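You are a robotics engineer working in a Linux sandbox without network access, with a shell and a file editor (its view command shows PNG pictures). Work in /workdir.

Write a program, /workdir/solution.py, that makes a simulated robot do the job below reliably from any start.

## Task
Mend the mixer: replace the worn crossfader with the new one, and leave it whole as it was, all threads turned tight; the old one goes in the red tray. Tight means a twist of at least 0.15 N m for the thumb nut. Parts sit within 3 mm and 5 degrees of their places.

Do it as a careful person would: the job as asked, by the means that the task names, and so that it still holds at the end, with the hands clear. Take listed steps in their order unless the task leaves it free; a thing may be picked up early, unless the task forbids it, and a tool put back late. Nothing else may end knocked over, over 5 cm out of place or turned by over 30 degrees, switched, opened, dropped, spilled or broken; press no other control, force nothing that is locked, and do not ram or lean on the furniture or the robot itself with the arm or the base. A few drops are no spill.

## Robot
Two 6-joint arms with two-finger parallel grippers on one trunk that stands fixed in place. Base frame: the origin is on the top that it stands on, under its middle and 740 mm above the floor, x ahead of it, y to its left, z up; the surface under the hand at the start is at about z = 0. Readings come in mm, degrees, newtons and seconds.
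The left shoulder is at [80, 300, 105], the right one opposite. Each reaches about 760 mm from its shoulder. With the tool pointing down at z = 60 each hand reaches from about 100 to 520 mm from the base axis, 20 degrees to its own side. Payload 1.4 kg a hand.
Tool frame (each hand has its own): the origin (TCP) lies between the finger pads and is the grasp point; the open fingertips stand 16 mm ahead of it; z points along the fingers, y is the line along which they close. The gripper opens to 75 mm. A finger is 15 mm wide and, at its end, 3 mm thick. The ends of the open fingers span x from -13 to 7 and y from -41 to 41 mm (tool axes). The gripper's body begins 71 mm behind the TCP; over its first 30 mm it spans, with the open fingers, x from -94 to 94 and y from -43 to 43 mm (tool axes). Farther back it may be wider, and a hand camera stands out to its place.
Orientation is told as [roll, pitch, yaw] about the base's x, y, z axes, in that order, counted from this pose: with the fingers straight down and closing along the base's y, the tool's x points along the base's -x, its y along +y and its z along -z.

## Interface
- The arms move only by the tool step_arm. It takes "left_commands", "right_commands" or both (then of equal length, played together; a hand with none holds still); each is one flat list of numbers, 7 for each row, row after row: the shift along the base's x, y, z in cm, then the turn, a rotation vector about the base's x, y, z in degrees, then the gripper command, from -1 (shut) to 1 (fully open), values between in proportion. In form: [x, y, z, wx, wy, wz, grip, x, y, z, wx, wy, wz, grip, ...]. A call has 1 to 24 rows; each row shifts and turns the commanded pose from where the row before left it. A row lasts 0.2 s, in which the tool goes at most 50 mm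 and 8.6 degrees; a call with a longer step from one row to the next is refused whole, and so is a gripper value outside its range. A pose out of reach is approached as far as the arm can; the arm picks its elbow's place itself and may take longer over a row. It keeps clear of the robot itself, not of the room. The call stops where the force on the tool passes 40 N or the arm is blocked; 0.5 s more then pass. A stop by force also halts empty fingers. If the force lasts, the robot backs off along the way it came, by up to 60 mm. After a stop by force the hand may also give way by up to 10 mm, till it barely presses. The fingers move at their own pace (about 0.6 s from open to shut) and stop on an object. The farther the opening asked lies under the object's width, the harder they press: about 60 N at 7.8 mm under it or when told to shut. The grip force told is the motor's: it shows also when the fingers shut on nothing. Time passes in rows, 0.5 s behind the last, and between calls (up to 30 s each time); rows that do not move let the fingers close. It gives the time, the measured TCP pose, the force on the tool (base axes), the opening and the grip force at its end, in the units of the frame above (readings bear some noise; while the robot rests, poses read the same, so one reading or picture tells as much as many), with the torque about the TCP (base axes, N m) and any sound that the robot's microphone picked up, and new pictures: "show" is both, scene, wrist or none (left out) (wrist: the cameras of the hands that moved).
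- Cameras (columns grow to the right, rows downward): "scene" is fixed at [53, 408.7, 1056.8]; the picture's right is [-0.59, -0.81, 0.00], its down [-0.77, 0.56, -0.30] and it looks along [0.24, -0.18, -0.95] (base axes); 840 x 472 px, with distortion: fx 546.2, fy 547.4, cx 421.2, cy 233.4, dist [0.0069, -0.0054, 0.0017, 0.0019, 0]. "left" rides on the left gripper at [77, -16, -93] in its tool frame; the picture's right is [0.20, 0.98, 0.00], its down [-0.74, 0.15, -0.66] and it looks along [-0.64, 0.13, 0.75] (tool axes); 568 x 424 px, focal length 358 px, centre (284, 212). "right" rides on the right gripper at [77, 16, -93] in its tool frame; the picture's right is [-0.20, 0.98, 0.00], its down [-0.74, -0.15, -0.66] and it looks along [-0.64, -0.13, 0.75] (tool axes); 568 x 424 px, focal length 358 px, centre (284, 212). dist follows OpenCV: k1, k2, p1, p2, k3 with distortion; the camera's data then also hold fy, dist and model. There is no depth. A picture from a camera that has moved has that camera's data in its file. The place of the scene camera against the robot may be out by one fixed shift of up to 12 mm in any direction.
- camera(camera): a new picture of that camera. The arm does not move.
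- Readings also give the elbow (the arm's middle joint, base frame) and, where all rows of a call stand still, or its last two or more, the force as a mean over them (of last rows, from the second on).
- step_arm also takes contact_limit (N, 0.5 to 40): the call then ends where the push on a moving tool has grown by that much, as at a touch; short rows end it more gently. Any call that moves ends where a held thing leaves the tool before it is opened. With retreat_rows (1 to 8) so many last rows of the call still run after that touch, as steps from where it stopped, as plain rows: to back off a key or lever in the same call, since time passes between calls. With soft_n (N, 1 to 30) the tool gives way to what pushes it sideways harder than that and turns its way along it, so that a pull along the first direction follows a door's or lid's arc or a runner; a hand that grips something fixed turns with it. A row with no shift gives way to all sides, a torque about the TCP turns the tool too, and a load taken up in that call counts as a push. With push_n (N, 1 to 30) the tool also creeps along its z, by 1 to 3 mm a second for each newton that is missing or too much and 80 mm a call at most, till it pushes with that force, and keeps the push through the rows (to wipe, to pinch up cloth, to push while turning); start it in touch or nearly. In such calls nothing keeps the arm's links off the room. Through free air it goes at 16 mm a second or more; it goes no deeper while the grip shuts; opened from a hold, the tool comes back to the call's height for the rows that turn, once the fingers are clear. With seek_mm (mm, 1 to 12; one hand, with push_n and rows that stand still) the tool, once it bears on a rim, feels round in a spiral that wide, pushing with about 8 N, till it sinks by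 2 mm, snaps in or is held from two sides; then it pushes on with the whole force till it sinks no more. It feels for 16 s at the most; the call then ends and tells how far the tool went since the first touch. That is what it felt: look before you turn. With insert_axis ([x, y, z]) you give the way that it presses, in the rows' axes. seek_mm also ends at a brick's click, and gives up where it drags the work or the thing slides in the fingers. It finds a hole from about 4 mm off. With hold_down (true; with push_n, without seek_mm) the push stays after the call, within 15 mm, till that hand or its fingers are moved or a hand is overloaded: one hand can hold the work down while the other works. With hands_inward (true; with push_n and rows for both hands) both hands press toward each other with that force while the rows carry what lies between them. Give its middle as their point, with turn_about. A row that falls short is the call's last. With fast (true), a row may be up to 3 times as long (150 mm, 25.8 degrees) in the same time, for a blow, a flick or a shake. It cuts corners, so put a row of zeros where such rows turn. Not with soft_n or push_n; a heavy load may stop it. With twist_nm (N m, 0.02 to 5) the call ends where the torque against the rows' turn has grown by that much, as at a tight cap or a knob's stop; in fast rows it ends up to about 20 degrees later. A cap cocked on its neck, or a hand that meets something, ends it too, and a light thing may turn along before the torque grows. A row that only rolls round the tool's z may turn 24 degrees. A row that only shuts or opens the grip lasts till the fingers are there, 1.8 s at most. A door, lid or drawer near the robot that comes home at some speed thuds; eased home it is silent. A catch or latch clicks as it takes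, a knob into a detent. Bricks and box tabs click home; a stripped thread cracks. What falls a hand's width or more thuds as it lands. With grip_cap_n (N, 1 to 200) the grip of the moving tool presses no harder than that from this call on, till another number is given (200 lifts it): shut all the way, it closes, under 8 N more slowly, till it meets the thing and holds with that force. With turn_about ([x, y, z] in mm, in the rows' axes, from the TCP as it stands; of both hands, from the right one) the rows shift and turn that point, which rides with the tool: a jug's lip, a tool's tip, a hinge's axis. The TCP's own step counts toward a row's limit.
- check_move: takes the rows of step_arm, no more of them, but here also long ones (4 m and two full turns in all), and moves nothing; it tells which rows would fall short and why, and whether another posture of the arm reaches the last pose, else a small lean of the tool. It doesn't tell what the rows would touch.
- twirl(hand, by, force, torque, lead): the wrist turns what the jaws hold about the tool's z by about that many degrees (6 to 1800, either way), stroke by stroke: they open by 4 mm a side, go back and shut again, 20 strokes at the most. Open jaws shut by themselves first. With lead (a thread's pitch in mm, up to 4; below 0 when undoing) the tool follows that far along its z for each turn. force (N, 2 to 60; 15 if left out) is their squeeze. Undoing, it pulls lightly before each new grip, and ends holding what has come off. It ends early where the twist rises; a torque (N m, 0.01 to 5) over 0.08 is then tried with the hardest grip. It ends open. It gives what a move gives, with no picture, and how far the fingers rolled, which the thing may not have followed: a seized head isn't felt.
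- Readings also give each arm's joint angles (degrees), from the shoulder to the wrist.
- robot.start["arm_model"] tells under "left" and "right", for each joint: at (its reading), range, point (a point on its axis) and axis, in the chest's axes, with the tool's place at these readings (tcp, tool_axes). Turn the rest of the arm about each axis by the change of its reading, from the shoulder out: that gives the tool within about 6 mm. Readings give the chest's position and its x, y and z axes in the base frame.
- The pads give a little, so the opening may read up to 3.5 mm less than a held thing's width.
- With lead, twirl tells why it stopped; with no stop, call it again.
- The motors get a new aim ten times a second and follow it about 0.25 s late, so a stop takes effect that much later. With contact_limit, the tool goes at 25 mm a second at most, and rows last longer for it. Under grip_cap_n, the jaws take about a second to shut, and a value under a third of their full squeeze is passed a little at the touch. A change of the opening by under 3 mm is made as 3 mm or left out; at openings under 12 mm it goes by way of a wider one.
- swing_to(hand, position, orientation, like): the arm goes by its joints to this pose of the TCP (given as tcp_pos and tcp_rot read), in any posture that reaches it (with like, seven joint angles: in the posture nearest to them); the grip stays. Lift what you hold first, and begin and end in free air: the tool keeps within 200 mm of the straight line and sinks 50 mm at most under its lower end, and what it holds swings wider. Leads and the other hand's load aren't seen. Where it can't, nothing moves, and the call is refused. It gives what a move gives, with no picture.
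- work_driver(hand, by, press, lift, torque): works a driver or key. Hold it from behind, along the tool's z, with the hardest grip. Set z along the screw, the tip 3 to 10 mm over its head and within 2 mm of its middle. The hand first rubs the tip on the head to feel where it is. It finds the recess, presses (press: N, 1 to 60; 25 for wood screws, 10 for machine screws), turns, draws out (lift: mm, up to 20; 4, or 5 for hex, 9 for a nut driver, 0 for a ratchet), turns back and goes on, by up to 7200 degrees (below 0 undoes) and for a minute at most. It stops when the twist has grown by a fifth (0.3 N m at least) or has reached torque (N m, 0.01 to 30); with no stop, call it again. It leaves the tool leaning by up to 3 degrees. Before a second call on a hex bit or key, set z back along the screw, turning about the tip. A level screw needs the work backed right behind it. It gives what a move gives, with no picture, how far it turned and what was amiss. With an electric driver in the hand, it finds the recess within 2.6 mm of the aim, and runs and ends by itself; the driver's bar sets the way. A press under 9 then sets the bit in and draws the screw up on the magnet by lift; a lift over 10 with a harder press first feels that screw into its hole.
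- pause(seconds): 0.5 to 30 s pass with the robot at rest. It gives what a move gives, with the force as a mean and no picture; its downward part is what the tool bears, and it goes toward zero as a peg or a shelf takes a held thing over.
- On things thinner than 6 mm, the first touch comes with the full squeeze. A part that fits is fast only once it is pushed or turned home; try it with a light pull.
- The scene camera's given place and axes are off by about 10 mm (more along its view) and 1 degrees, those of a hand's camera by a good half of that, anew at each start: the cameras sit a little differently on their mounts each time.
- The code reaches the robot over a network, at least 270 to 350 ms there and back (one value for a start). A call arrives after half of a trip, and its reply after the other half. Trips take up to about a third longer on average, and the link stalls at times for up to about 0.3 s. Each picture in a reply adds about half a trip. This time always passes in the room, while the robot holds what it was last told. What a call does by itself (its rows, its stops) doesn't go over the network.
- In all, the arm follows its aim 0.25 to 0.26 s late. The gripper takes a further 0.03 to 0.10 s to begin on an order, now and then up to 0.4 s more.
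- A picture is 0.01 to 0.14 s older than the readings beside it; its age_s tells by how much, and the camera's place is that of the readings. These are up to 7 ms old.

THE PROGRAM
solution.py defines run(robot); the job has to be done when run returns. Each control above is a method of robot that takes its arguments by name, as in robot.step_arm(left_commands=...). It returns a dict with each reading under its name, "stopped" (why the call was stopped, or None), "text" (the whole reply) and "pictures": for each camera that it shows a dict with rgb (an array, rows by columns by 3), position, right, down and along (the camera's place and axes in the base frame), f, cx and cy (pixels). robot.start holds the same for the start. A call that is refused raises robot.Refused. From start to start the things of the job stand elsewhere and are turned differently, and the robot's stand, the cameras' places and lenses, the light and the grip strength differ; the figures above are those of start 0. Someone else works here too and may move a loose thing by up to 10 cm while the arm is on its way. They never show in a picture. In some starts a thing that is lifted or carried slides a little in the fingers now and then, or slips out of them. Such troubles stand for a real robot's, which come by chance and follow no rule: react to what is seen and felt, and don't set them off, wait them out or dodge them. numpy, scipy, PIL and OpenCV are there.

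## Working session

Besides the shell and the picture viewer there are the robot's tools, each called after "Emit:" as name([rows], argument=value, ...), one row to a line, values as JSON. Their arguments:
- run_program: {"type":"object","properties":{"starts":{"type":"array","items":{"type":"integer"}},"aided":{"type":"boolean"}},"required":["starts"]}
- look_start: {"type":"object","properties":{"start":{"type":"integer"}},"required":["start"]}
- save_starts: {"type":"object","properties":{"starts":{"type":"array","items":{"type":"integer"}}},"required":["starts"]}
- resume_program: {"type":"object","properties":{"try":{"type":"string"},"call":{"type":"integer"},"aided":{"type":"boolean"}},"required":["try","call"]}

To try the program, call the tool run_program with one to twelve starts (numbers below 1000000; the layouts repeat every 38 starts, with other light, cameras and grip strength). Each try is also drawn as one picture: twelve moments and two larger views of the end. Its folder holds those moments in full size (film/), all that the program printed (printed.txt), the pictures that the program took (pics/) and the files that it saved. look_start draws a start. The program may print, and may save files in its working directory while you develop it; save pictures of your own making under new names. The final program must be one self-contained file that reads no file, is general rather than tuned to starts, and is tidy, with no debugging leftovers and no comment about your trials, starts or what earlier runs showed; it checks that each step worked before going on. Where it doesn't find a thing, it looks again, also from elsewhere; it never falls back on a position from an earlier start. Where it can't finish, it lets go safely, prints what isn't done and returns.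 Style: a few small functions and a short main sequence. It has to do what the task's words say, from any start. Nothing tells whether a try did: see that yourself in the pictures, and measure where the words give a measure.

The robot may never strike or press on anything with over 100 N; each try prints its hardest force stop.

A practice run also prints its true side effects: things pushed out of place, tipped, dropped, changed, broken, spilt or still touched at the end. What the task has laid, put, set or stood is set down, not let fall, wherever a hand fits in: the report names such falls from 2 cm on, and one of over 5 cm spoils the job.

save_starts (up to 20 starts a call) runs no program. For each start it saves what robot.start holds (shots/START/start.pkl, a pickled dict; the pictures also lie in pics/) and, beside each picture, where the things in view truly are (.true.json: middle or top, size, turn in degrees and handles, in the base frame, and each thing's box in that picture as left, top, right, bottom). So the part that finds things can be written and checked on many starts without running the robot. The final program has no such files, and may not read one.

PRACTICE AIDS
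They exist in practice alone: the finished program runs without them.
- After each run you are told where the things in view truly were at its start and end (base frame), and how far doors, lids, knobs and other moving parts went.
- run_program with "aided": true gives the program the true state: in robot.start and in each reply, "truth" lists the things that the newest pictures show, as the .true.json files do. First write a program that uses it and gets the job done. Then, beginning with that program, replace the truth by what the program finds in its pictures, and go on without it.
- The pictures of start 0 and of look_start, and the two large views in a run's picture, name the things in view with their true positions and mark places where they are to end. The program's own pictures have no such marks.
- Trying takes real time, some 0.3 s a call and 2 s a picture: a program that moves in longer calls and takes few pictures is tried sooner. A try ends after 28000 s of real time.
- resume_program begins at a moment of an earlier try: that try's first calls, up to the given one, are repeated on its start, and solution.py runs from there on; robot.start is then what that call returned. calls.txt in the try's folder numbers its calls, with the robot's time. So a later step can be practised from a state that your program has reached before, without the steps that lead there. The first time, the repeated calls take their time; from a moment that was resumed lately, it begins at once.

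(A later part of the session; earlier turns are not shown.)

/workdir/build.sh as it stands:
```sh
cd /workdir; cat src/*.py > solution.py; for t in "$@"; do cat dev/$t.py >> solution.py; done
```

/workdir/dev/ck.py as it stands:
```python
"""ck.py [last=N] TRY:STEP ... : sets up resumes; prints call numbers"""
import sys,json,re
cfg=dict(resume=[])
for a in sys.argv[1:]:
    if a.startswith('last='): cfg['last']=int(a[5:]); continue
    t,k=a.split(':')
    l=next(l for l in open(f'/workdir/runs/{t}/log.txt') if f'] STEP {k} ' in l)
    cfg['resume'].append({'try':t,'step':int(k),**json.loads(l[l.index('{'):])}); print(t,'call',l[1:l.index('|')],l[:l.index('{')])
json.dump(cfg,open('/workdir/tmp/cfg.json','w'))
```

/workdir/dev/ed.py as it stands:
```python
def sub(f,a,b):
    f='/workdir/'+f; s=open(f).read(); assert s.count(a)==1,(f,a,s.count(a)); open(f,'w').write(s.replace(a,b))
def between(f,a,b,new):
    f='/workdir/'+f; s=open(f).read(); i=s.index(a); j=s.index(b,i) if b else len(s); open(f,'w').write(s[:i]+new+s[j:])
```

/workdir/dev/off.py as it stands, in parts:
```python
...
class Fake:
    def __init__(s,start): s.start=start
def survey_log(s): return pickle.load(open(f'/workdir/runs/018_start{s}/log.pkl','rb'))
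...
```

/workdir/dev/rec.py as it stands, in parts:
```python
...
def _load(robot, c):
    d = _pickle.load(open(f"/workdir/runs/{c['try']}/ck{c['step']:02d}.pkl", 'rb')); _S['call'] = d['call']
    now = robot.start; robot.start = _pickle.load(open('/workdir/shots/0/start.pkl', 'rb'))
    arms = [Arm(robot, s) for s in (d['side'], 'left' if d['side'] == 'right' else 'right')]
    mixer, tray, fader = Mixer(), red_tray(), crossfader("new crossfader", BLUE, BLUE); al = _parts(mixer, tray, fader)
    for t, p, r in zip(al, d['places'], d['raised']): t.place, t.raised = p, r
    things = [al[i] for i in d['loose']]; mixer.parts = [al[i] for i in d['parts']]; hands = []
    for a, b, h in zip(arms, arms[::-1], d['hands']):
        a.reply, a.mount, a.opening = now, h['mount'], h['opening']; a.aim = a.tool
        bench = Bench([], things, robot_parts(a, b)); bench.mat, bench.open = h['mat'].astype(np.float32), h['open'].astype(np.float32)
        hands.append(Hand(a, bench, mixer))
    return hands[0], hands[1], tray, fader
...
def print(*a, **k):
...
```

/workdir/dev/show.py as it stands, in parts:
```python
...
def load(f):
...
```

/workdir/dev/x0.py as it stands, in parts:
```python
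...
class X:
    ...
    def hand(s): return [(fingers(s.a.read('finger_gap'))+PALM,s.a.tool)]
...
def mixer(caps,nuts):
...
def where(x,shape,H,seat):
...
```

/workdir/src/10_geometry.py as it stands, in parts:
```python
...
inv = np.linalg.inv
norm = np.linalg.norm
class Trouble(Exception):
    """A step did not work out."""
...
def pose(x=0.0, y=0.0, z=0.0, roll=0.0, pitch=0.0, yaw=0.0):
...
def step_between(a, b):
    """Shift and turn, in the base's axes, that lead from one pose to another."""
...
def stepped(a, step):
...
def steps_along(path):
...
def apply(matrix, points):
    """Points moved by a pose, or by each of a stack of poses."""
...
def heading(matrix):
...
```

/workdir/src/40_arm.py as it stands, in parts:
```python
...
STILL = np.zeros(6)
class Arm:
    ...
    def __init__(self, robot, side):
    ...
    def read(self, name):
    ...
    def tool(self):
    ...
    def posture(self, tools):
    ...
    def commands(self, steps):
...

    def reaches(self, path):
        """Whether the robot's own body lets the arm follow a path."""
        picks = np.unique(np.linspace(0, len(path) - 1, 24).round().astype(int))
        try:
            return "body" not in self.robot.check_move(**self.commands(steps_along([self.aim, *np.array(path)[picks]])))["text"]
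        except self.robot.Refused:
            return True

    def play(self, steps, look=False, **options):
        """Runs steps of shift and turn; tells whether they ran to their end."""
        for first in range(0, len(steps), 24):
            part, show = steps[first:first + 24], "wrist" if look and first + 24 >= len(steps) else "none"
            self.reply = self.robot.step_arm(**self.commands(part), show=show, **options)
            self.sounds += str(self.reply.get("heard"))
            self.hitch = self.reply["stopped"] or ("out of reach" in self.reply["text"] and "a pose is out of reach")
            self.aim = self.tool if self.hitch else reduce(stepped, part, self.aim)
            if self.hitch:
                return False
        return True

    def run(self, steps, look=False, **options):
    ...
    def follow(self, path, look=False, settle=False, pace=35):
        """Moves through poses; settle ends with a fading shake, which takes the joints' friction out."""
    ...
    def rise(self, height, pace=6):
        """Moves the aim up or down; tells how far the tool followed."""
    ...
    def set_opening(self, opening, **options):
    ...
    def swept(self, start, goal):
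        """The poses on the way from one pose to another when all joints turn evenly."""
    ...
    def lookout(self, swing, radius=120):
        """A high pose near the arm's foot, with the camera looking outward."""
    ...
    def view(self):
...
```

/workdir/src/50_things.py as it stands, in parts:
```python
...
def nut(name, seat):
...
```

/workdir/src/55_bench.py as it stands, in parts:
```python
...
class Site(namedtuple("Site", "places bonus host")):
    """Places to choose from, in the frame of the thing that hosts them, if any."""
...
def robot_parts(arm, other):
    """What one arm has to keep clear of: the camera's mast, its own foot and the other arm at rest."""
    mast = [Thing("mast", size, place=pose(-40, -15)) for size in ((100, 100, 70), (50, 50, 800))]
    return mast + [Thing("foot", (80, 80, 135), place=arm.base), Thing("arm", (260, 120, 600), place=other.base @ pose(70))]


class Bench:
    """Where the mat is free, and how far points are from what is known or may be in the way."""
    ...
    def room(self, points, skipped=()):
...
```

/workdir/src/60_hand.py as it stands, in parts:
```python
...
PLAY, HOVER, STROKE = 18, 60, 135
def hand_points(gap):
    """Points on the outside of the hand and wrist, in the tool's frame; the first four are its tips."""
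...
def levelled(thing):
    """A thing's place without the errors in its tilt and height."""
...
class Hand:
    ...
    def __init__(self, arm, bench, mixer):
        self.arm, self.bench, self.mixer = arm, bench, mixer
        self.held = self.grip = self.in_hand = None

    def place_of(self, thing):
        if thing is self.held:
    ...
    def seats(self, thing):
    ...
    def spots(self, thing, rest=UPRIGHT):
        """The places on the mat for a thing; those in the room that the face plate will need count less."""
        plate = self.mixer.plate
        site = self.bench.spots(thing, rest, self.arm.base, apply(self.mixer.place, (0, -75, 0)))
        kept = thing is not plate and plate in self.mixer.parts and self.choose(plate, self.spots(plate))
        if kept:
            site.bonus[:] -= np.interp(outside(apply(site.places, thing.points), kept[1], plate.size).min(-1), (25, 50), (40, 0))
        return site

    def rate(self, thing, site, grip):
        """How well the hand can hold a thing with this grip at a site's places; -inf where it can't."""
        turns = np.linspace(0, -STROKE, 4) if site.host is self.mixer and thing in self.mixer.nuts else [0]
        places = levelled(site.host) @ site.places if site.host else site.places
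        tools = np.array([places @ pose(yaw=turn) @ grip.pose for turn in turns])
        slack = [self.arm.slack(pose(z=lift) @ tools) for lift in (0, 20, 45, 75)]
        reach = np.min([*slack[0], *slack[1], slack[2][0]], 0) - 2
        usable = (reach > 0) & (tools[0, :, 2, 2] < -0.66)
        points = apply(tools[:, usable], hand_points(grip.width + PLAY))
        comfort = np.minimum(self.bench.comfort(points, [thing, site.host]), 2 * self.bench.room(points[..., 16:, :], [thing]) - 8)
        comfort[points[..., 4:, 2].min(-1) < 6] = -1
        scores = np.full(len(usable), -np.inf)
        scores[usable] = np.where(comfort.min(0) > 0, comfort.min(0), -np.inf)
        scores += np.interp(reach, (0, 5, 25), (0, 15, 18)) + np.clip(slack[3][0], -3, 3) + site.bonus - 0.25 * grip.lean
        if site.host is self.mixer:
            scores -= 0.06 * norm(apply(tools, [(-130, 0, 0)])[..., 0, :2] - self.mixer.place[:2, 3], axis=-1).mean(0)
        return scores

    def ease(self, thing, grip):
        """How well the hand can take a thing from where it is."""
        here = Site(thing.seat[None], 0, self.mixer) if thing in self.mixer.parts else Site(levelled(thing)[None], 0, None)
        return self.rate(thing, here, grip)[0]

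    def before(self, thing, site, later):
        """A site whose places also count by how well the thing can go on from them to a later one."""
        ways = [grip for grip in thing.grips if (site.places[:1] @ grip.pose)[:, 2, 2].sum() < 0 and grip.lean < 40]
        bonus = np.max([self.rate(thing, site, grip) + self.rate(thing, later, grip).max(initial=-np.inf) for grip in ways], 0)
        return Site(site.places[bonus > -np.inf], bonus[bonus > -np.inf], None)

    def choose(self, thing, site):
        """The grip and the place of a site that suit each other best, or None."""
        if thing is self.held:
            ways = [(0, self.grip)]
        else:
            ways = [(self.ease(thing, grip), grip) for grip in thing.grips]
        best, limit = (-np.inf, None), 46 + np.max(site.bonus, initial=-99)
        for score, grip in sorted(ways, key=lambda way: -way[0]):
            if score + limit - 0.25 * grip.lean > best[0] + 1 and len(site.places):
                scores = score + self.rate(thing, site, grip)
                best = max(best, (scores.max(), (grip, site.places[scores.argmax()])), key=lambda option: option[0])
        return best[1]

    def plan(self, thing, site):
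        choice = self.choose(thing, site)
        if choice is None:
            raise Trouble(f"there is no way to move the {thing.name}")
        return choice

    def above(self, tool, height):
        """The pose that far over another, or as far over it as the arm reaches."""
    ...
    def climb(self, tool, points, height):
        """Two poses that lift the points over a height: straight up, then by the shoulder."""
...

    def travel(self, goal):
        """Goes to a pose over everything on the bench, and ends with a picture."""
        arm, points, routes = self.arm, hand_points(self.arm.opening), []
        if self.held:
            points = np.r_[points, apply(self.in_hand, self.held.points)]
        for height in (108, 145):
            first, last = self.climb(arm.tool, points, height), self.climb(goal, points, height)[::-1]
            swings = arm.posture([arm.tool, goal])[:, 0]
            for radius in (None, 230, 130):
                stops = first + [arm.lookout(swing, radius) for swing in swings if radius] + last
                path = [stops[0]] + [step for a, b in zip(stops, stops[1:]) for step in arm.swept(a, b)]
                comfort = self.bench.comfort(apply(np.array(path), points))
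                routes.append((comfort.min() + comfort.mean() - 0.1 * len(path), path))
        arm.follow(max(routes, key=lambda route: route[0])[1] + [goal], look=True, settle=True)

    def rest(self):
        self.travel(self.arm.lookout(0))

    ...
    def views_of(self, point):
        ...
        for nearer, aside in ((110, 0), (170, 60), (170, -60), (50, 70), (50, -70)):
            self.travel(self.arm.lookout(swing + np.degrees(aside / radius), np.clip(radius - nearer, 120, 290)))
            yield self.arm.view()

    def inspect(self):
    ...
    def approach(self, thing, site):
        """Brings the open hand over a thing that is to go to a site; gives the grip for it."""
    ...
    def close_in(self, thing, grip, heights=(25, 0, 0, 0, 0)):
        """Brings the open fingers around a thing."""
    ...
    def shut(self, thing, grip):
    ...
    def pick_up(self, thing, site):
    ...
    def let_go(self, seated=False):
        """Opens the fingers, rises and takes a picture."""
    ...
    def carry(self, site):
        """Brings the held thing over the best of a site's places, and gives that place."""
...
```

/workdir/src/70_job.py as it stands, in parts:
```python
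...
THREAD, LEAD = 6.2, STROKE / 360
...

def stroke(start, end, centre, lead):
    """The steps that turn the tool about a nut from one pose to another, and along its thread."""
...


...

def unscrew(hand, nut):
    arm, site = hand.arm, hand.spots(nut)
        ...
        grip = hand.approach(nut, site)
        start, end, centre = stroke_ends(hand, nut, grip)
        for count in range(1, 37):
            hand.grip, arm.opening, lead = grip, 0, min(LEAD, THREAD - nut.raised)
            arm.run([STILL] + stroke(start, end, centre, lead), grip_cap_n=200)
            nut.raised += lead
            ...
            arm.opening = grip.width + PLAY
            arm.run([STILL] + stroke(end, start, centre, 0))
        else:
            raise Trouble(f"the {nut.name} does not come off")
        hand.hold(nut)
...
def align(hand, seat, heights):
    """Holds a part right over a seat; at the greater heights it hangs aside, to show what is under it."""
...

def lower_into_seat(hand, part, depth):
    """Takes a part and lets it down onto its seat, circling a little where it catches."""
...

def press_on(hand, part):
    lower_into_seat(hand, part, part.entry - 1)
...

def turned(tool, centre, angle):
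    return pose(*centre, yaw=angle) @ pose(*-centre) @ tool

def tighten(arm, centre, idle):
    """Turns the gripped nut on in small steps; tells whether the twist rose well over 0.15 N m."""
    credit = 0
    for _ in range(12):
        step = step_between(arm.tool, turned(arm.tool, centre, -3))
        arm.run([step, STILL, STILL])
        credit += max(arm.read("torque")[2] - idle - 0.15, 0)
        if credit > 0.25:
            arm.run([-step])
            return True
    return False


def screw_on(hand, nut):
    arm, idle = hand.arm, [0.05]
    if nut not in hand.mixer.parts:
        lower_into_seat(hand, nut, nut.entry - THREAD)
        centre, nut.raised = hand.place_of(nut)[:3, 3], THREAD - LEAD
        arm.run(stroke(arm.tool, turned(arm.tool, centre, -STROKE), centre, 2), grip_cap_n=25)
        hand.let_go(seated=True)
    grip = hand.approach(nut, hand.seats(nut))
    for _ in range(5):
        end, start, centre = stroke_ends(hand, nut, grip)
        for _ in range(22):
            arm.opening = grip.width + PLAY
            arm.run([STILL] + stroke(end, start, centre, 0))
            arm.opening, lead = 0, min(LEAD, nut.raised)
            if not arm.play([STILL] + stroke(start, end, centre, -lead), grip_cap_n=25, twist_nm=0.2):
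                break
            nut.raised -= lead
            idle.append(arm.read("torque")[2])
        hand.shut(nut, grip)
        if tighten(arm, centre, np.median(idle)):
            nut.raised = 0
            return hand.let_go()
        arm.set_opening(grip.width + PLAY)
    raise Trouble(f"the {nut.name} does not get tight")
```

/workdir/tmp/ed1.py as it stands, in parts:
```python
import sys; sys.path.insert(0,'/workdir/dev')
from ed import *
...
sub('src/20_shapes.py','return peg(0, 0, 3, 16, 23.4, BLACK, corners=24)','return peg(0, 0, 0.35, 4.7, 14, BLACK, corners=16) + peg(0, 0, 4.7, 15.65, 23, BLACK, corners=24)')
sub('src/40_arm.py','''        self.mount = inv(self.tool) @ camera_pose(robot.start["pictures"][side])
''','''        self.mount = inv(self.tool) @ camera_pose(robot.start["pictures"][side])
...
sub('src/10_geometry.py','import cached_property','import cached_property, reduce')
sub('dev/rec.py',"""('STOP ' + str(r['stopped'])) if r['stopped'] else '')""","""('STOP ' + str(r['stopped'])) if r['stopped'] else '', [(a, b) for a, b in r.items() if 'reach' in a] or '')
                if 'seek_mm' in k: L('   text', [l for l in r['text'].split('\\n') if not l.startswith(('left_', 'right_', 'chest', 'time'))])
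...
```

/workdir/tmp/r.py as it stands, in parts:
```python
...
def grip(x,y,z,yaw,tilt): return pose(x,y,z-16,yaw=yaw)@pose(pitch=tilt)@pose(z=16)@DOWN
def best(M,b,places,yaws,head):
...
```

```bash
cd /workdir && cat > tmp/ed2.py <<'EOF'
import sys; sys.path.insert(0,'/workdir/dev')
from ed import *
f='src/60_hand.py'
sub(f,'''        self.held = self.grip = self.in_hand = None
''','''        self.held = self.grip = self.in_hand = None
        self.barred = []
''')
sub(f,'self.choose(plate, self.spots(plate))','self.best(plate, self.spots(plate))')
between(f,'    def rate(self','    def ease(','''    def site_of(self, thing):
        return Site(thing.seat[None], 0, self.mixer) if thing in self.mixer.parts else Site(levelled(thing)[None], 0, None)

    def tools(self, thing, site, grip):
        """The hand's poses for a grip at a site's places; for a nut on its stud, all through a stroke."""
        turns = np.linspace(0, -STROKE, 4) if site.host is self.mixer and thing in self.mixer.nuts else [0]
        places = levelled(site.host) @ site.places if site.host else site.places
        return np.array([places @ pose(yaw=turn) @ grip.pose for turn in turns])

    def rate(self, thing, site, grip):
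        """How well the hand can hold a thing with this grip at a site's places; -inf where it can't."""
        tools = self.tools(thing, site, grip)
        slack = [self.arm.slack(pose(z=lift) @ tools) for lift in (0, 20, 45, 75)]
        reach = np.min([*slack[0], *slack[1], slack[2][0]], 0) - 2
        usable = (reach > 0) & (tools[0, :, 2, 2] < -0.66)
        for barred in self.barred:
            usable &= norm(apply(tools[0], np.eye(3) * 100) - apply(barred, np.eye(3) * 100), axis=-1).max(-1) > 15
        points = apply(tools[:, usable], hand_points(grip.width + PLAY))
        comfort = np.minimum(self.bench.comfort(points, [thing, site.host]), 2 * self.bench.room(points[..., 16:, :], [thing]) - 8)
        comfort[points[..., 4:, 2].min(-1) < 6] = -1
        crowding = np.interp(self.bench.room(points, self.bench.things), (0, 70), (25, 0))
        scores = np.full(len(usable), -np.inf)
        scores[usable] = np.where(comfort > 0, comfort - crowding, -np.inf).min(0)
        scores += np.interp(reach, (0, 5, 25), (0, 15, 18)) + np.clip(slack[3][0], -3, 3) + site.bonus - 0.25 * grip.lean
        if site.host is self.mixer:
            scores -= 0.06 * norm(apply(tools, [(-130, 0, 0)])[..., 0, :2] - self.mixer.place[:2, 3], axis=-1).mean(0)
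        return scores

''')
between(f,'        here = Site(thing.seat','    def before(','''        return self.rate(thing, self.site_of(thing), grip)[0]

''')
sub(f,'    def choose(self, thing, site):','    def best(self, thing, site):')
sub(f,'    def plan(self','''    def gets_to(self, thing, site, grip):
        """Asks the robot whether its body is in the way of a grip, and bars the grip there if so."""
        tools = self.tools(thing, site, grip)[:, 0]
        if self.route(self.above(tools[0], HOVER), tools):
            return True
        self.barred.append(tools[0])
        return False

    def choose(self, thing, site):
        """The best grip and place that the arm gets to, or None."""
        for _ in range(30):
            choice = self.best(thing, site)
            if choice is None:
                return None
            ends = [self.site_of(thing)] * (thing is not self.held) + [Site(choice[1][None], 0, site.host)]
            if all(self.gets_to(thing, end, choice[0]) for end in ends):
                return choice
        return None

    def plan(self''')
between(f,'    def travel(self','    def rest(','''    def route(self, goal, onward=()):
        """The best way to a pose, over everything on the bench, that the robot's body allows; or None."""
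        arm, points, routes = self.arm, hand_points(self.arm.opening), []
        if self.held:
            points = np.r_[points, apply(self.in_hand, self.held.points)]
        for height in (108, 145):
            first, last = self.climb(arm.tool, points, height), self.climb(goal, points, height)[::-1]
            swings = arm.posture([arm.tool, goal])[:, 0]
            for radius in (None, 230, 130):
                stops = first + [arm.lookout(swing, radius) for swing in swings if radius] + last
                path = [stops[0]] + [step for a, b in zip(stops, stops[1:]) for step in arm.swept(a, b)]
                comfort = self.bench.comfort(apply(np.array(path), points))
                routes.append((comfort.min() + comfort.mean() - 0.1 * len(path), path + [goal]))
        ranked = sorted(routes, key=lambda route: -route[0])
        return next((path for _, path in ranked if arm.reaches(path, onward)), None)

    def travel(self, goal):
        """Goes to a pose, and ends with a picture."""
        path = self.route(goal)
        if path is None:
            raise Trouble("the robot's body is in the way")
        self.arm.follow(path, look=True, settle=True)

''')
sub(f,'''            self.travel(self.arm.lookout(swing + np.degrees(aside / radius), np.clip(radius - nearer, 120, 290)))
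            yield self.arm.view()
''','''            path = self.route(self.arm.lookout(swing + np.degrees(aside / radius), np.clip(radius - nearer, 120, 290)))
            if path:
                self.arm.follow(path, look=True, settle=True)
                yield self.arm.view()
''')
between('src/40_arm.py','    def reaches(','    def play(','''    def reaches(self, path, onward=()):
        """Whether the robot's own body lets the arm follow a path and go on through a few more poses."""
        picks = np.unique(np.linspace(0, len(path) - 1, 24 - len(onward)).round().astype(int))
        steps = steps_along([self.tool, *np.array(path)[picks], *onward])
        try:
            return "body" not in self.robot.check_move(**self.commands(steps))["text"]
        except self.robot.Refused:
            return True

''')
sub('src/55_bench.py','place=pose(-40, -15)','place=pose(-40, -5)')
f='src/70_job.py'
between(f,'def stroke(','def unscrew(','''def stroke(start, end, lead=0):
    """The steps of the screw motion from one pose to another, with a rise along the thread added."""
    share = expm(logm(end @ inv(start)).real / 18)
    path = [pose(z=lead * k / 18) @ np.linalg.matrix_power(share, k) @ start for k in range(19)]
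    return steps_along(path)


def stroke_ends(hand, nut, grip):
    """Finds the aims for the clockwise and the other end of a stroke, and leaves the hand at the first."""
    arm, far = hand.arm, pose(yaw=-STROKE) @ grip.pose
    hand.close_in(nut, grip.pose)
    near = arm.aim
    arm.run(stroke(near, stepped(hand.place_of(nut) @ far, arm.droop)))
    hand.close_in(nut, far, (0, 0, 0))
    return arm.aim, near


''')
sub(f,'start, end, centre = stroke_ends(hand, nut, grip)\n        for count','start, end = stroke_ends(hand, nut, grip)\n        for count')
sub(f,'stroke(start, end, centre, lead), grip_cap_n=200','stroke(start, end, lead), grip_cap_n=200')
sub(f,'''            arm.run([STILL] + stroke(end, start, centre, 0))
        else:''','''            arm.run([STILL] + stroke(end, start))
        else:''')
sub(f,'stroke(arm.tool, turned(arm.tool, centre, -STROKE), centre, 2)','stroke(arm.tool, turned(arm.tool, centre, -STROKE), 2)')
sub(f,'        end, start, centre = stroke_ends(hand, nut, grip)\n','        end, start = stroke_ends(hand, nut, grip)\n        centre = hand.place_of(nut)[:3, 3]\n')
sub(f,'stroke(end, start, centre, 0)','stroke(end, start)')
sub(f,'stroke(start, end, centre, -lead)','stroke(start, end, -lead)')
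sub('dev/off.py',"    def __init__(s,start): s.start=start","    Refused=KeyError\n    def __init__(s,start): s.start=start\n    def check_move(s,**k): return dict(text='')")
EOF
python3 tmp/ed2.py
cat > dev/x3.py <<'EOF'
def screw_on(hand, nut):
    arm, site = hand.arm, hand.seats(nut)
    hand.pick_up(nut, site); seat = hand.carry(site)
    align(hand, seat, [nut.entry + e for e in (20, 10, 0, 0, 0, 0)])
    for dx,dy in ((0,0),(1,0),(-1,0),(0,1),(0,-1),(2,0),(-2,0),(0,2),(0,-2)):
        align(hand, seat@pose(dx,dy), [nut.entry]*3)
        z=arm.tool[2,3]; arm.rise(-9,pace=2); arm.run([STILL,STILL]); L('TEST',dx,dy,'sunk',z-arm.tool[2,3]); arm.rise(9)
    for dx,dy in ((2.5,0),(0,-3)):
        align(hand, seat@pose(dx,dy), [nut.entry]*3)
        z=arm.tool[2,3]; arm.play([STILL]*4,push_n=4,seek_mm=5); L('TEST seek',dx,dy,'sunk',z-arm.tool[2,3]); arm.follow([pose(z=z-arm.tool[2,3])@arm.tool],pace=5)
    raise SystemError
EOF
sh build.sh rec x3; python3 dev/ck.py last=10 021_start0:10 021_start37:10
```

```text
021_start0 call 357 [357|1201] STEP 10 screw_on left nut 
021_start37 call 391 [391|1355] STEP 10 screw_on left nut 
```

Emit:
resume_program(try="021_start0", call=357, aided=true)

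```text
start 0: the program ran to its end; ended at 1400 s after 72 calls; force stops 0; side effects: scratch nut0 is still touched; picture: runs/024_start0/film.png
truly, at the start (base frame, mm): scratch mixer middle [370.0, 19.0, 38.0], turned -159.0 degrees; face plate middle [343.0, 90.0, 69.0], turned -159.0 degrees; thumb nut middle [407.0, 163.0, 69.0], turned -159.0 degrees; black fader cap middle [390.0, 68.0, 72.0], turned -159.0 degrees; thumb nut middle [247.0, 104.0, 69.0], turned -159.0 degrees; black fader cap middle [323.0, 42.0, 72.0], turned -159.0 degrees; red fader cap middle [332.0, 120.0, 72.0], turned -159.0 degrees; worn crossfader middle [332.0, 120.0, 54.0], turned -159.0 degrees; scrap tray top [396.0, 368.0, 4.0], turned -51.0 degrees; cable tie tub middle [460.0, -346.0, 56.0], turned -135.0 degrees; red tray middle [396.0, 368.0, 13.0], turned -51.0 degrees; jack packet middle [368.0, -424.0, 20.0], turned -128.0 degrees; contact cleaner tin middle [283.0, -509.0, 70.0], turned -135.0 degrees; leaflet middle [716.0, 250.0, 133.0], turned -120.0 degrees
truly, at the end (base frame, mm): scratch mixer middle [381.0, 46.0, 38.0], turned -166.0 degrees; face plate middle [362.0, 119.0, 69.0], turned -166.0 degrees; thumb nut middle [434.0, 190.0, 84.0], turned 108.0 degrees; black fader cap middle [339.0, 263.0, 9.0], turned -75.0 degrees; thumb nut middle [340.0, 504.0, 8.0], turned 117.0 degrees; red fader cap middle [261.0, 440.0, 9.0], turned -15.0 degrees; worn crossfader middle [395.0, 369.0, 23.0], turned 130.0 degrees; scrap tray top [396.0, 368.0, 4.0], turned -51.0 degrees; red tray middle [396.0, 368.0, 13.0], turned -51.0 degrees; contact cleaner tin middle [283.0, -509.0, 70.0], turned -135.0 degrees; jack packet middle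 [368.0, -424.0, 20.0], turned -128.0 degrees; leaflet middle [716.0, 250.0, 133.0], turned -120.0 degrees; cable tie tub middle [460.0, -346.0, 56.0], turned -135.0 degrees
solution.py:774: RuntimeWarning: overflow encountered in multiply
  return (inside - outside) * self.CELL
Traceback (most recent call last):
  File "solution.py", line 1485, in run
    try: _run0(_Proxy(robot))
         ~~~~~^^^^^^^^^^^^^^^
  File "solution.py", line 1384, in run
    attempt(hand, *step)
    ~~~~~~~^^^^^^^^^^^^^
  File "solution.py", line 1365, in attempt
    return step(hand, part, *more)
  File "solution.py", line 1499, in screw_on
    raise SystemError
SystemError
```

```bash
cd /workdir && grep -v "track\|inspect" runs/024_start0/log.txt | sed -e 's/  */ /g; s/\[ /[/g' | cut -c1-260 | tail -75; grep "track\|inspect" runs/024_start0/log.txt | sed -e 's/  */ /g; s/\[ /[/g' | head -30
```

```text
[381|1268] . l 11 d [-1.1 -0.7 -1.1] [0. -0. -0.3] -> [428.8 180.6 99.7] [1.4 -22. 43.9] gap 23.0 F [0.9 -1.2 0. ] Tz 0.0 PIC 
[382|1270] . l 5 d [0. 0. -9.] [0. 0. 0.] -> [428.8 180.9 91.1] [1.3 -22. 43.9] gap 23.0 F [0.7 0.1 0.6] Tz 0.02 
[383|1271] . l 2 d [0. 0. 0.] [0. 0. 0.] -> [428.9 180.7 90.9] [1.3 -22. 43.9] gap 23.0 F [0.3 -0.1 0.4] Tz 0.01 
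[383|1271] TEST 1 0 sunk 8.799999999999997
[384|1272] . l 2 d [0. 0. 9.] [0. 0. 0.] -> [428.6 181.2 97.2] [1.5 -21.9 43.9] gap 23.0 F [-1.2 0. -0.8] Tz -0.01 
[385|1276] . l 11 d [1.7 1.3 2.3] [0. 0.1 -0. ] -> [430.3 181.5 101.8] [1.4 -22. 43.6] gap 23.0 F [-0.8 -0.1 -0.3] Tz -0.01 PIC 
[386|1279] . l 11 d [-0.1 0.9 -2.4] [0.1 0.1 0.3] -> [430.3 182.9 98.7] [1.8 -21.9 43.8] gap 23.0 F [-0.6 -0.3 -0.1] Tz 0.0 PIC 
[387|1281] . l 5 d [0. 0. -9.] [0. 0. 0.] -> [430.9 181.9 95.9] [1.5 -22. 43.9] gap 23.0 F [1.8 -0.2 4.4] Tz -0.01 
[388|1283] . l 2 d [0. 0. 0.] [0. 0. 0.] -> [430.9 181.9 95.8] [1.5 -22. 43.9] gap 23.0 F [2.1 -0.9 3.9] Tz 0.0 
[388|1283] TEST -1 0 sunk 2.9000000000000057
[389|1284] . l 2 d [0. 0. 9.] [0. 0. 0.] -> [430.4 182.8 98.1] [1.8 -21.9 43.8] gap 23.0 F [-2.6 0.8 -1.6] Tz -0.02 
[390|1287] . l 11 d [-0. -1.6 1.1] [-0. -0.1 0. ] -> [430.4 181.3 99.3] [1.7 -22. 43.9] gap 23.0 F [-0.3 -0.1 0. ] Tz 0.01 PIC 
[391|1289] . l 5 d [0. 0. -9.] [0. 0. 0.] -> [430.4 181.8 95.3] [1.8 -22. 43.9] gap 23.0 F [1.2 -1.4 3.6] Tz 0.02 
[392|1291] . l 2 d [0. 0. 0.] [0. 0. 0.] -> [430.2 181.5 95.5] [1.7 -22. 43.9] gap 23.0 F [0.1 -1. 1.7] Tz 0.01 
[392|1291] TEST 0 1 sunk 3.799999999999997
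[393|1292] . l 2 d [0. 0. 9.] [0. 0. 0.] -> [428.9 182. 97.3] [2. -21.9 43.7] gap 23.0 F [-1.7 0.1 -1.2] Tz 0.03 
[394|1295] . l 11 d [-0.1 0.4 2.2] [-0.4 -0.2 -0. ] -> [429.2 181.5 101.2] [1.3 -21.8 44.1] gap 23.0 F [-1. 0.8 -1.3] Tz 0.01 PIC 
[395|1299] . l 11 d [-0.4 1.2 -1.8] [0.3 -0. -0.3] -> [430.1 182.7 100.5] [1.4 -22.1 43.8] gap 23.0 F [0.3 -1.2 0.2] Tz -0.02 PIC 
[396|1301] . l 5 d [0. 0. -9.] [0. 0. 0.] -> [430.2 183. 96. ] [1.3 -22.1 43.8] gap 23.0 F [2.1 -0.8 3.5] Tz 0.01 
[397|1302] . l 2 d [0. 0. 0.] [0. 0. 0.] -> [430.3 183. 96. ] [1.3 -22.1 43.8] gap 23.0 F [2.2 -1.4 2.9] Tz 0.01 
[397|1302] TEST 0 -1 sunk 4.5
[398|1303] . l 2 d [0. 0. 9.] [0. 0. 0.] -> [429.1 182.8 98.4] [1.6 -22. 43.7] gap 23.0 F [-1.5 0.8 -1.8] Tz 0.03 
[399|1306] . l 11 d [-0.3 -2.2 0.4] [0.2 -0.2 -0.1] -> [429.4 180.2 100.7] [1.3 -22.4 43.7] gap 23.0 F [-0.4 0.1 -0.9] Tz 0.0 PIC 
[400|1310] . l 11 d [-1.7 -0.4 -1.4] [-0.1 0.2 0.1] -> [428. 180.6 99.2] [1.5 -22.1 43.7] gap 23.0 F [0.4 0. -0.5] Tz 0.02 PIC 
[401|1312] . l 5 d [0. 0. -9.] [0. 0. 0.] -> [428.6 180.6 91.8] [1.3 -22.2 43.9] gap 23.0 F [0.7 -0.6 0.7] Tz -0.01 
[402|1314] . l 2 d [0. 0. 0.] [0. 0. 0.] -> [428.6 180.6 91.8] [1.3 -22.2 43.9] gap 23.0 F [1. -0.9 1.2] Tz 0.0 
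[402|1314] TEST 2 0 sunk 7.400000000000006
[403|1315] . l 2 d [0. 0. 9.] [0. 0. 0.] -> [428.1 180.5 97.5] [1.4 -22.1 43.8] gap 23.0 F [-2.2 0.8 -0.5] Tz 0.01 
[404|1318] . l 11 d [2.8 2.5 2.2] [-0.1 0.2 0. ] -> [430.3 182.5 100.6] [1.5 -22.1 43.6] gap 23.0 F [-1.3 0. -0.7] Tz 0.03 PIC 
[405|1321] . l 11 d [0.8 1.1 -1.1] [0. 0. 0.3] -> [430.9 184. 100. ] [1.5 -22. 43.9] gap 23.0 F [-1.1 0.2 0.2] Tz -0.02 PIC 
[406|1325] . l 11 d [0.7 -0.4 -1.2] [0.2 -0.1 -0.4] -> [432.1 183.2 99.3] [1.5 -22.2 43.4] gap 23.0 F [1. 0. 0.2] Tz -0.05 PIC 
[407|1327] . l 5 d [0. 0. -9.] [0. 0. 0.] -> [431.5 183.3 96. ] [1.3 -22.4 43.5] gap 23.0 F [1.5 0.5 4.2] Tz 0.01 
[408|1329] . l 2 d [0. 0. 0.] [0. 0. 0.] -> [431.6 183.3 96. ] [1.3 -22.4 43.5] gap 23.0 F [1.2 -1.2 3.8] Tz 0.05 
[408|1329] TEST -2 0 sunk 3.299999999999997
[409|1330] . l 2 d [0. 0. 9.] [0. 0. 0.] -> [431.5 184. 99.2] [1.5 -22.3 43.5] gap 23.0 F [-2.8 0.2 -1.9] Tz -0.01 
[410|1333] . l 11 d [0.2 -3.4 -0.1] [-0. 0.2 0.1] -> [431.1 180.1 99.1] [1.6 -21.8 43.8] gap 23.0 F [-1.1 0.2 -0.3] Tz 0.0 PIC 
[411|1337] . l 11 d [-0.5 -0.4 0.1] [0. -0.2 -0.2] -> [432.3 179.4 99. ] [1.5 -22.2 43.6] gap 23.0 F [0. -0.1 0.1] Tz 0.0 PIC 
[412|1340] . l 11 d [-1.3 1.2 0.3] [0.1 -0.2 0.2] -> [430. 180.2 98.8] [1.5 -22.3 43.5] gap 23.0 F [0.1 -0.4 -2.4] Tz 0.03 PIC 
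[413|1342] . l 5 d [0. 0. -9.] [0. 0. 0.] -> [429.3 180.7 91.6] [1.5 -22.3 43.6] gap 23.0 F [1.6 0.6 0.4] Tz 0.02 
[414|1344] . l 2 d [0. 0. 0.] [0. 0. 0.] -> [429.3 180.5 91.6] [1.5 -22.3 43.6] gap 23.0 F [0.2 -0.6 -0.7] Tz -0.02 
[414|1344] TEST 0 2 sunk 7.200000000000003
[415|1345] . l 2 d [0. 0. 9.] [0. 0. 0.] -> [429.3 180.2 98.3] [1.6 -22.3 43.5] gap 23.0 F [-1.5 0.8 -2.5] Tz -0.03 
[416|1348] . l 11 d [-1.3 3.1 1.3] [-0.3 0.1 0.3] -> [428.7 183.1 100.7] [1.4 -22. 43.8] gap 23.0 F [-1.8 0.6 -0.4] Tz -0.01 PIC 
[417|1352] . l 11 d [-0.8 0.2 -1.2] [-0.1 0.1 -0. ] -> [428.1 182.7 98.6] [1.4 -21.9 43.8] gap 23.0 F [-0.6 0.8 0.3] Tz -0.02 PIC 
[418|1354] . l 5 d [0. 0. -9.] [0. 0. 0.] -> [428.2 182.3 96. ] [1.2 -21.9 43.9] gap 23.0 F [0.4 -1.4 3.7] Tz -0.03 
[419|1355] . l 2 d [0. 0. 0.] [0. 0. 0.] -> [428.3 182.3 96. ] [1.2 -22. 43.9] gap 23.0 F [1.8 -1. 4.1] Tz 0.0 
[419|1355] TEST 0 -2 sunk 2.5999999999999943
[420|1356] . l 2 d [0. 0. 9.] [0. 0. 0.] -> [426.4 183.2 97.4] [1.6 -21.8 43.7] gap 23.0 F [-0.7 -0.1 -1. ] Tz 0.0 
[421|1359] . l 11 d [1.4 -3.1 2.3] [-0.1 -0.2 0.1] -> [428.8 180.5 101.3] [1.1 -21.9 44.1] gap 23.0 F [-0.9 -0.4 0.7] Tz 0.02 PIC 
[422|1363] . l 11 d [-1.3 -0.9 -1.5] [0.2 0.2 -0.3] -> [427. 180. 100.1] [1.6 -22. 43.7] gap 23.0 F [-0.3 -0.2 -0.4] Tz 0.02 PIC 
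[423|1369] . l 4 d [0. 0. 0.] [0. 0. 0.] -> [429.3 180.8 87.3] [0.9 -21.7 42.8] gap 23.0 F [1.8 0.4 -0.7] Tz 0.01 {'push_n': 4, 'seek_mm': 5} STOP stopped in row 4 (left hand): it sank and bears again, or is held from two sides; the commanded pose is now the m
[423|1369] text ["left joints allow a turn about the tool's z of: [190.0, -50.0]", 'the left tool went since the first touch: [-0.7, -0.4, -7.5]', 'stopped in row 4 (left hand): it sank and bears again, or is held from two sides; the commanded pose is now the 
[423|1369] TEST seek 2.5 0 sunk 12.799999999999997
[424|1370] . l 3 d [0. 0. 12.8] [-0. -0. 0.] -> [429.5 180.9 96.9] [1. -21.6 42.8] gap 23.0 F [-0.3 0.4 -1.1] Tz -0.01 
[425|1373] . l 11 d [-2.3 3. 2.7] [0.6 0.1 1.2] -> [426.2 184.4 102.1] [1.7 -21.8 43.8] gap 22.9 F [-0.9 0.6 -0.4] Tz 0.03 PIC 
[426|1377] . l 11 d [2. -0.2 -2.6] [-0.1 -0.1 -0.2] -> [428.8 184.1 99.7] [1.4 -22.1 43.7] gap 22.9 F [1. -0.6 -0.1] Tz 0.0 PIC 
[427|1380] . l 11 d [-0.8 -0.2 -0.7] [0.3 -0. -0.1] -> [427.9 184.5 99.1] [1.8 -22.1 43.3] gap 22.9 F [-0.3 0.6 0.3] Tz -0.01 PIC 
[428|1398] . l 4 d [0. 0. 0.] [0. 0. 0.] -> [428.9 186.2 94.7] [-3.7 -24.1 45.6] gap 22.9 F [-2.9 0.3 2.6] Tz 0.03 {'push_n': 4, 'seek_mm': 5} 
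[428|1398] text ["left joints allow a turn about the tool's z of: [190.0, -50.0]", 'the left tool went since the first touch: [-0.5, 0.9, -0.3]']
[428|1398] TEST seek 0 -3 sunk 4.3999999999999915
[429|1400] . l 1 d [0. 0. 4.4] [-0. -0. -0.] -> [428.1 186.4 94.9] [-3.5 -24. 45.5] gap 22.9 F [-2.1 0.3 1.3] Tz 0.02 
[429|1400] CRASH Traceback (most recent call last):
 File "solution.py", line 1485, in run
 try: _run0(_Proxy(robot))
 ~~~~~^^^^^^^^^^^^^^^
 File "solution.py", line 1384, in run
 attempt(hand, *step)
 ~~~~~~~^^^^^^^^^^^^^
 File "solution.py", line 1365, in attempt
 return step(hand, part, *more)
 File "solution.py", line 1499, in screw_on
 raise SystemError
SystemError

[429|1400] END cpu 13
[363|1216] track left nut True q=0.40 moved [0.8 -0.3 -0.6 -0. 0. -0. ] merit=0.88 miss [-2.1 -13.8 -46.1]
[364|1220] track left nut True q=0.29 moved [1. -0.2 0.3 -0.1 0. 0. ] merit=0.96 miss [-1.1 -5.4 -21. ]
[371|1238] inspect left nut q=0.81 moved [2. 1.9 -1.2 -1. 0.8 -0. ]
[371|1238] track left nut True q=0.86 moved [-2.8 1.8 -5.5 1.4 0.6 0.6] merit=0.97 miss [5.4 5.6 -22.3]
[372|1242] track left nut True q=0.76 moved [0.8 0.1 0.3 -0.2 -0. 0.1] merit=0.97 miss [5.5 6.5 -22.1]
[372|1242] inspect left nut q=0.84 moved [2. 2. -1.2 -1. 0.7 0. ]
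[373|1245] track left nut True q=0.76 moved [0.1 0.1 0.2 -0. -0.1 0.1] merit=0.94 miss [5.7 6.4 -22.1]
[373|1245] inspect left nut q=0.77 moved [1.9 1.8 -1.1 -0.9 0.6 -0. ]
[374|1249] track left nut True q=0.70 moved [-1. -1.5 0.4 -0.4 -0.1 0. ] merit=0.91 miss [5.5 6.3 -22.1]
[374|1249] inspect left nut q=0.75 moved [1.9 1.9 -1.1 -1.1 0.9 -0. ]
[375|1252] track left nut True q=0.72 moved [0.1 -0.1 0.2 -0.1 -0.1 0. ] merit=0.90 miss [5.6 6.2 -22.1]
[375|1252] inspect left nut q=0.75 moved [1.9 1.8 -1.1 -0.9 0.6 -0.1]
[376|1256] track left nut True q=0.71 moved [-0. 0.3 -0.1 0. -0. -0.1] merit=0.90 miss [5.6 6. -22.1]
[376|1256] inspect left nut q=0.76 moved [1.9 1.8 -1. -1.1 0.9 -0. ]
[380|1264] track left nut True q=0.71 moved [-0.3 -0.3 0.2 0. -0. -0. ] merit=0.90 miss [5.6 6.1 -22. ]
[380|1264] inspect left nut q=0.75 moved [2. 1.9 -1.1 -1.1 0.9 -0. ]
[381|1268] track left nut True q=0.72 moved [0.1 0. -0. -0. 0. 0. ] merit=0.89 miss [5.8 6.2 -22. ]
[381|1268] inspect left nut q=0.75 moved [1.9 1.8 -1. -1.1 0.8 -0. ]
[385|1276] track left nut True q=0.71 moved [0. 0.2 -0.2 0.1 -0. 0. ] merit=0.91 miss [5.7 6. -22. ]
[385|1276] inspect left nut q=0.81 moved [2. 2. -1.1 -1.1 0.9 0. ]
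[386|1279] track left nut True q=0.70 moved [0.1 -0. -0.1 -0. 0. 0. ] merit=0.90 miss [5.6 6.3 -22. ]
[386|1279] inspect left nut q=0.77 moved [1.9 1.8 -1. -1.2 0.9 -0. ]
[390|1287] track left nut True q=0.71 moved [-0.1 -0.1 0.1 -0.1 0. -0.1] merit=0.90 miss [5.6 6.2 -22. ]
[390|1287] inspect left nut q=0.79 moved [2. 1.9 -1.1 -1. 0.9 -0. ]
[394|1295] track left nut True q=0.70 moved [0.1 0.4 -0.1 0.1 -0.1 -0.1] merit=0.90 miss [5.7 6.2 -22.1]
[394|1295] inspect left nut q=0.78 moved [2. 2. -1.1 -1.1 0.9 -0. ]
[395|1299] track left nut True q=0.71 moved [0.7 0.1 -0.4 0.1 0. -0.1] merit=0.90 miss [5.8 6.3 -22.1]
[395|1299] inspect left nut q=0.79 moved [2. 1.9 -1. -1.2 1.1 0. ]
[399|1306] track left nut True q=0.72 moved [-0.9 -0.8 0.4 -0.2 -0.1 0.1] merit=0.90 miss [5.8 6.2 -21.9]
[399|1306] inspect left nut q=0.77 moved [2.1 2. -1.1 -1.1 1. 0. ]
```

```bash
cd /workdir && cat > tmp/n1.py <<'EOF'
import sys; sys.path.insert(0,'/workdir/dev')
from show import *
t='024_start0'
fs=sorted(glob.glob(f'runs/{t}/fits/*_inspect.pkl'))
d=load(fs[3]); print([x for x in d['truth'] if 'nut' in x['name'] or 'mixer' in x['name']])
EOF
python3 tmp/n1.py; python3 dev/zoom.py 4 2 90 024_start0:381 024_start0:363 024_start0:364
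```

```text
[{'name': 'scratch mixer', 'centre': [381.0, 46.0, 38.0], 'size': [220.0, 300.0, 76.0], 'yaw': -166.0, 'tilt': 0, 'foot_top_z': [0.0, 76.0]}, {'name': 'thumb nut', 'centre': [434.0, 188.0, 87.0], 'size': [24.0, 24.0, 16.0], 'yaw': 108.0, 'tilt': 1, 'foot_top_z': [79.0, 95.0]}, {'name': 'thumb nut', 'centre': [340.0, 504.0, 8.0], 'size': [24.0, 24.0, 16.0], 'yaw': 117.0, 'tilt': 0, 'foot_top_z': [0.0, 16.0]}]
```

View /workdir/tmp/o.png

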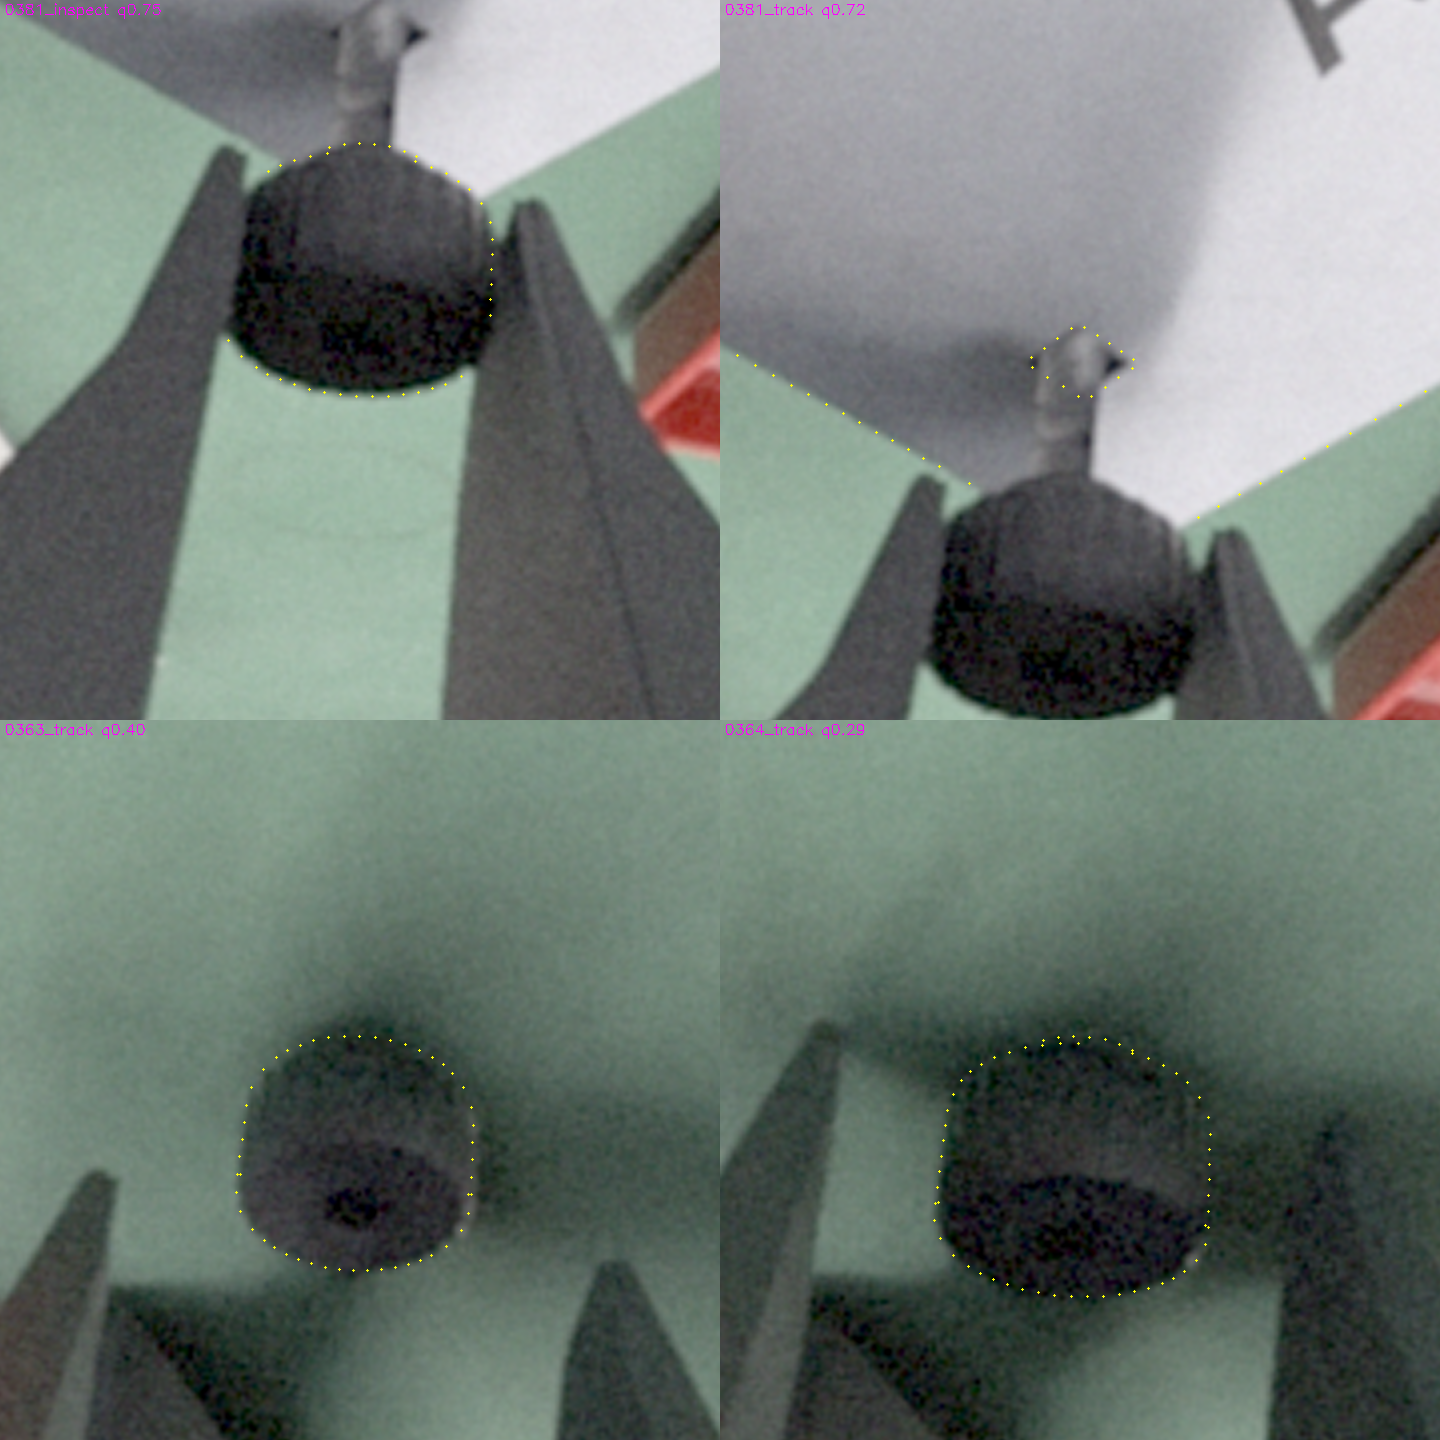

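```bash
cd /workdir
cat > tmp/ed3.py <<'EOF'
import sys; sys.path.insert(0,'/workdir/dev')
from ed import *
f='src/70_job.py'
between(f,'def lower_into_seat','def press_on','''def sinks(hand, depth):
    """Lets the held part down, circling where it would first catch; tells whether it went in."""
    arm, part, hanging = hand.arm, hand.held, hand.place_of(hand.held)
    spiral = [pose(yaw=45 * k) @ pose(3.5 * np.sin(np.pi * k / 20)) @ pose(yaw=-45 * k) for k in range(21)]
    arm.rise(-8, pace=2)
    arm.run(steps_along(spiral))
    arm.rise(4 - depth - part.sag, pace=3)
    sunk = apply(hanging, part.points)[:, 2] - apply(hand.place_of(part), part.points)[:, 2]
    if sunk.mean() > depth - 5 and np.ptp(sunk) < 10:
        return True
    arm.rise(4 + depth + part.sag)
    return False


def lower_into_seat(hand, part, depth):
    """Takes a part and lets it down onto its seat, trying a little aside where it catches."""
    site = hand.seats(part)
    hand.pick_up(part, site)
    seat = hand.carry(site)
    align(hand, seat, [part.entry + 20, part.entry + 10])
    ahead = heading(inv(hand.mixer.place @ seat) @ hand.arm.tool)
    for aside, turn in [(0, 0)] + [(aside, turn) for aside in (1.6, 3) for turn in (0, 180, 60, 240, 120, 300)]:
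        align(hand, seat @ pose(*apply(pose(yaw=ahead + turn), (aside, 0, 0))), [part.entry] * 4)
        if sinks(hand, depth):
            return
    raise Trouble(f"the {part.name} does not go onto its seat")


''')
between(f,'def turned(',None,'''def tighten(arm, centre, idle):
    """Turns the gripped nut on in small steps; tells whether the twist rose well over 0.15 N m."""
    credit = 0
    for _ in range(12):
        step = step_between(arm.tool, pose(*centre, yaw=-3) @ pose(*-centre) @ arm.tool)
        arm.run([step, STILL, STILL])
        credit += max(arm.read("torque")[2] - idle - 0.15, 0)
        if credit > 0.25:
            arm.run([-step])
            return True
    return False


def run_down(hand, nut, grip, idle):
    """Turns a nut on with a light grip for a few strokes; tells whether it met resistance."""
    arm, (end, start) = hand.arm, stroke_ends(hand, nut, grip)
    for _ in range(7):
        arm.run([STILL] + stroke(end, start))
        arm.opening, lead = 0, min(LEAD, nut.raised)
        ran = arm.play([STILL] + stroke(start, end, -lead) + [STILL] * 2, grip_cap_n=25, twist_nm=0.2)
        if not ran or arm.read("torque")[2] > np.median(idle) + 0.15:
            return True
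        idle.append(arm.read("torque")[2])
        arm.opening, nut.raised = grip.width + PLAY, nut.raised - lead
    return False


def screw_on(hand, nut):
    idle = [0.05]
    if nut not in hand.mixer.parts:
        lower_into_seat(hand, nut, nut.entry - THREAD)
        nut.raised = THREAD
        hand.let_go(seated=True)
    grip = hand.approach(nut, hand.seats(nut))
    for _ in range(8):
        if run_down(hand, nut, grip, idle):
            hand.shut(nut, grip)
            if tighten(hand.arm, hand.place_of(nut)[:3, 3], np.median(idle)):
                nut.raised = 0
                return hand.let_go()
        hand.arm.set_opening(grip.width + PLAY)
    raise Trouble(f"the {nut.name} does not get tight")
''')
sub('dev/rec.py',"bench = Bench([], things, robot_parts(a, b));","bench = Bench.__new__(Bench); bench.things, bench.fixtures = things, robot_parts(a, b); xx, yy = np.meshgrid(*[np.arange(360) * 5] * 2); bench.cells = np.dstack([xx - 600, yy - 900, 0 * xx]);")
EOF
python3 tmp/ed3.py; sh build.sh rec; python3 dev/ck.py 021_start0:10 021_start37:10
```

```text
021_start0 call 357 [357|1201] STEP 10 screw_on left nut 
021_start37 call 391 [391|1355] STEP 10 screw_on left nut 
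```

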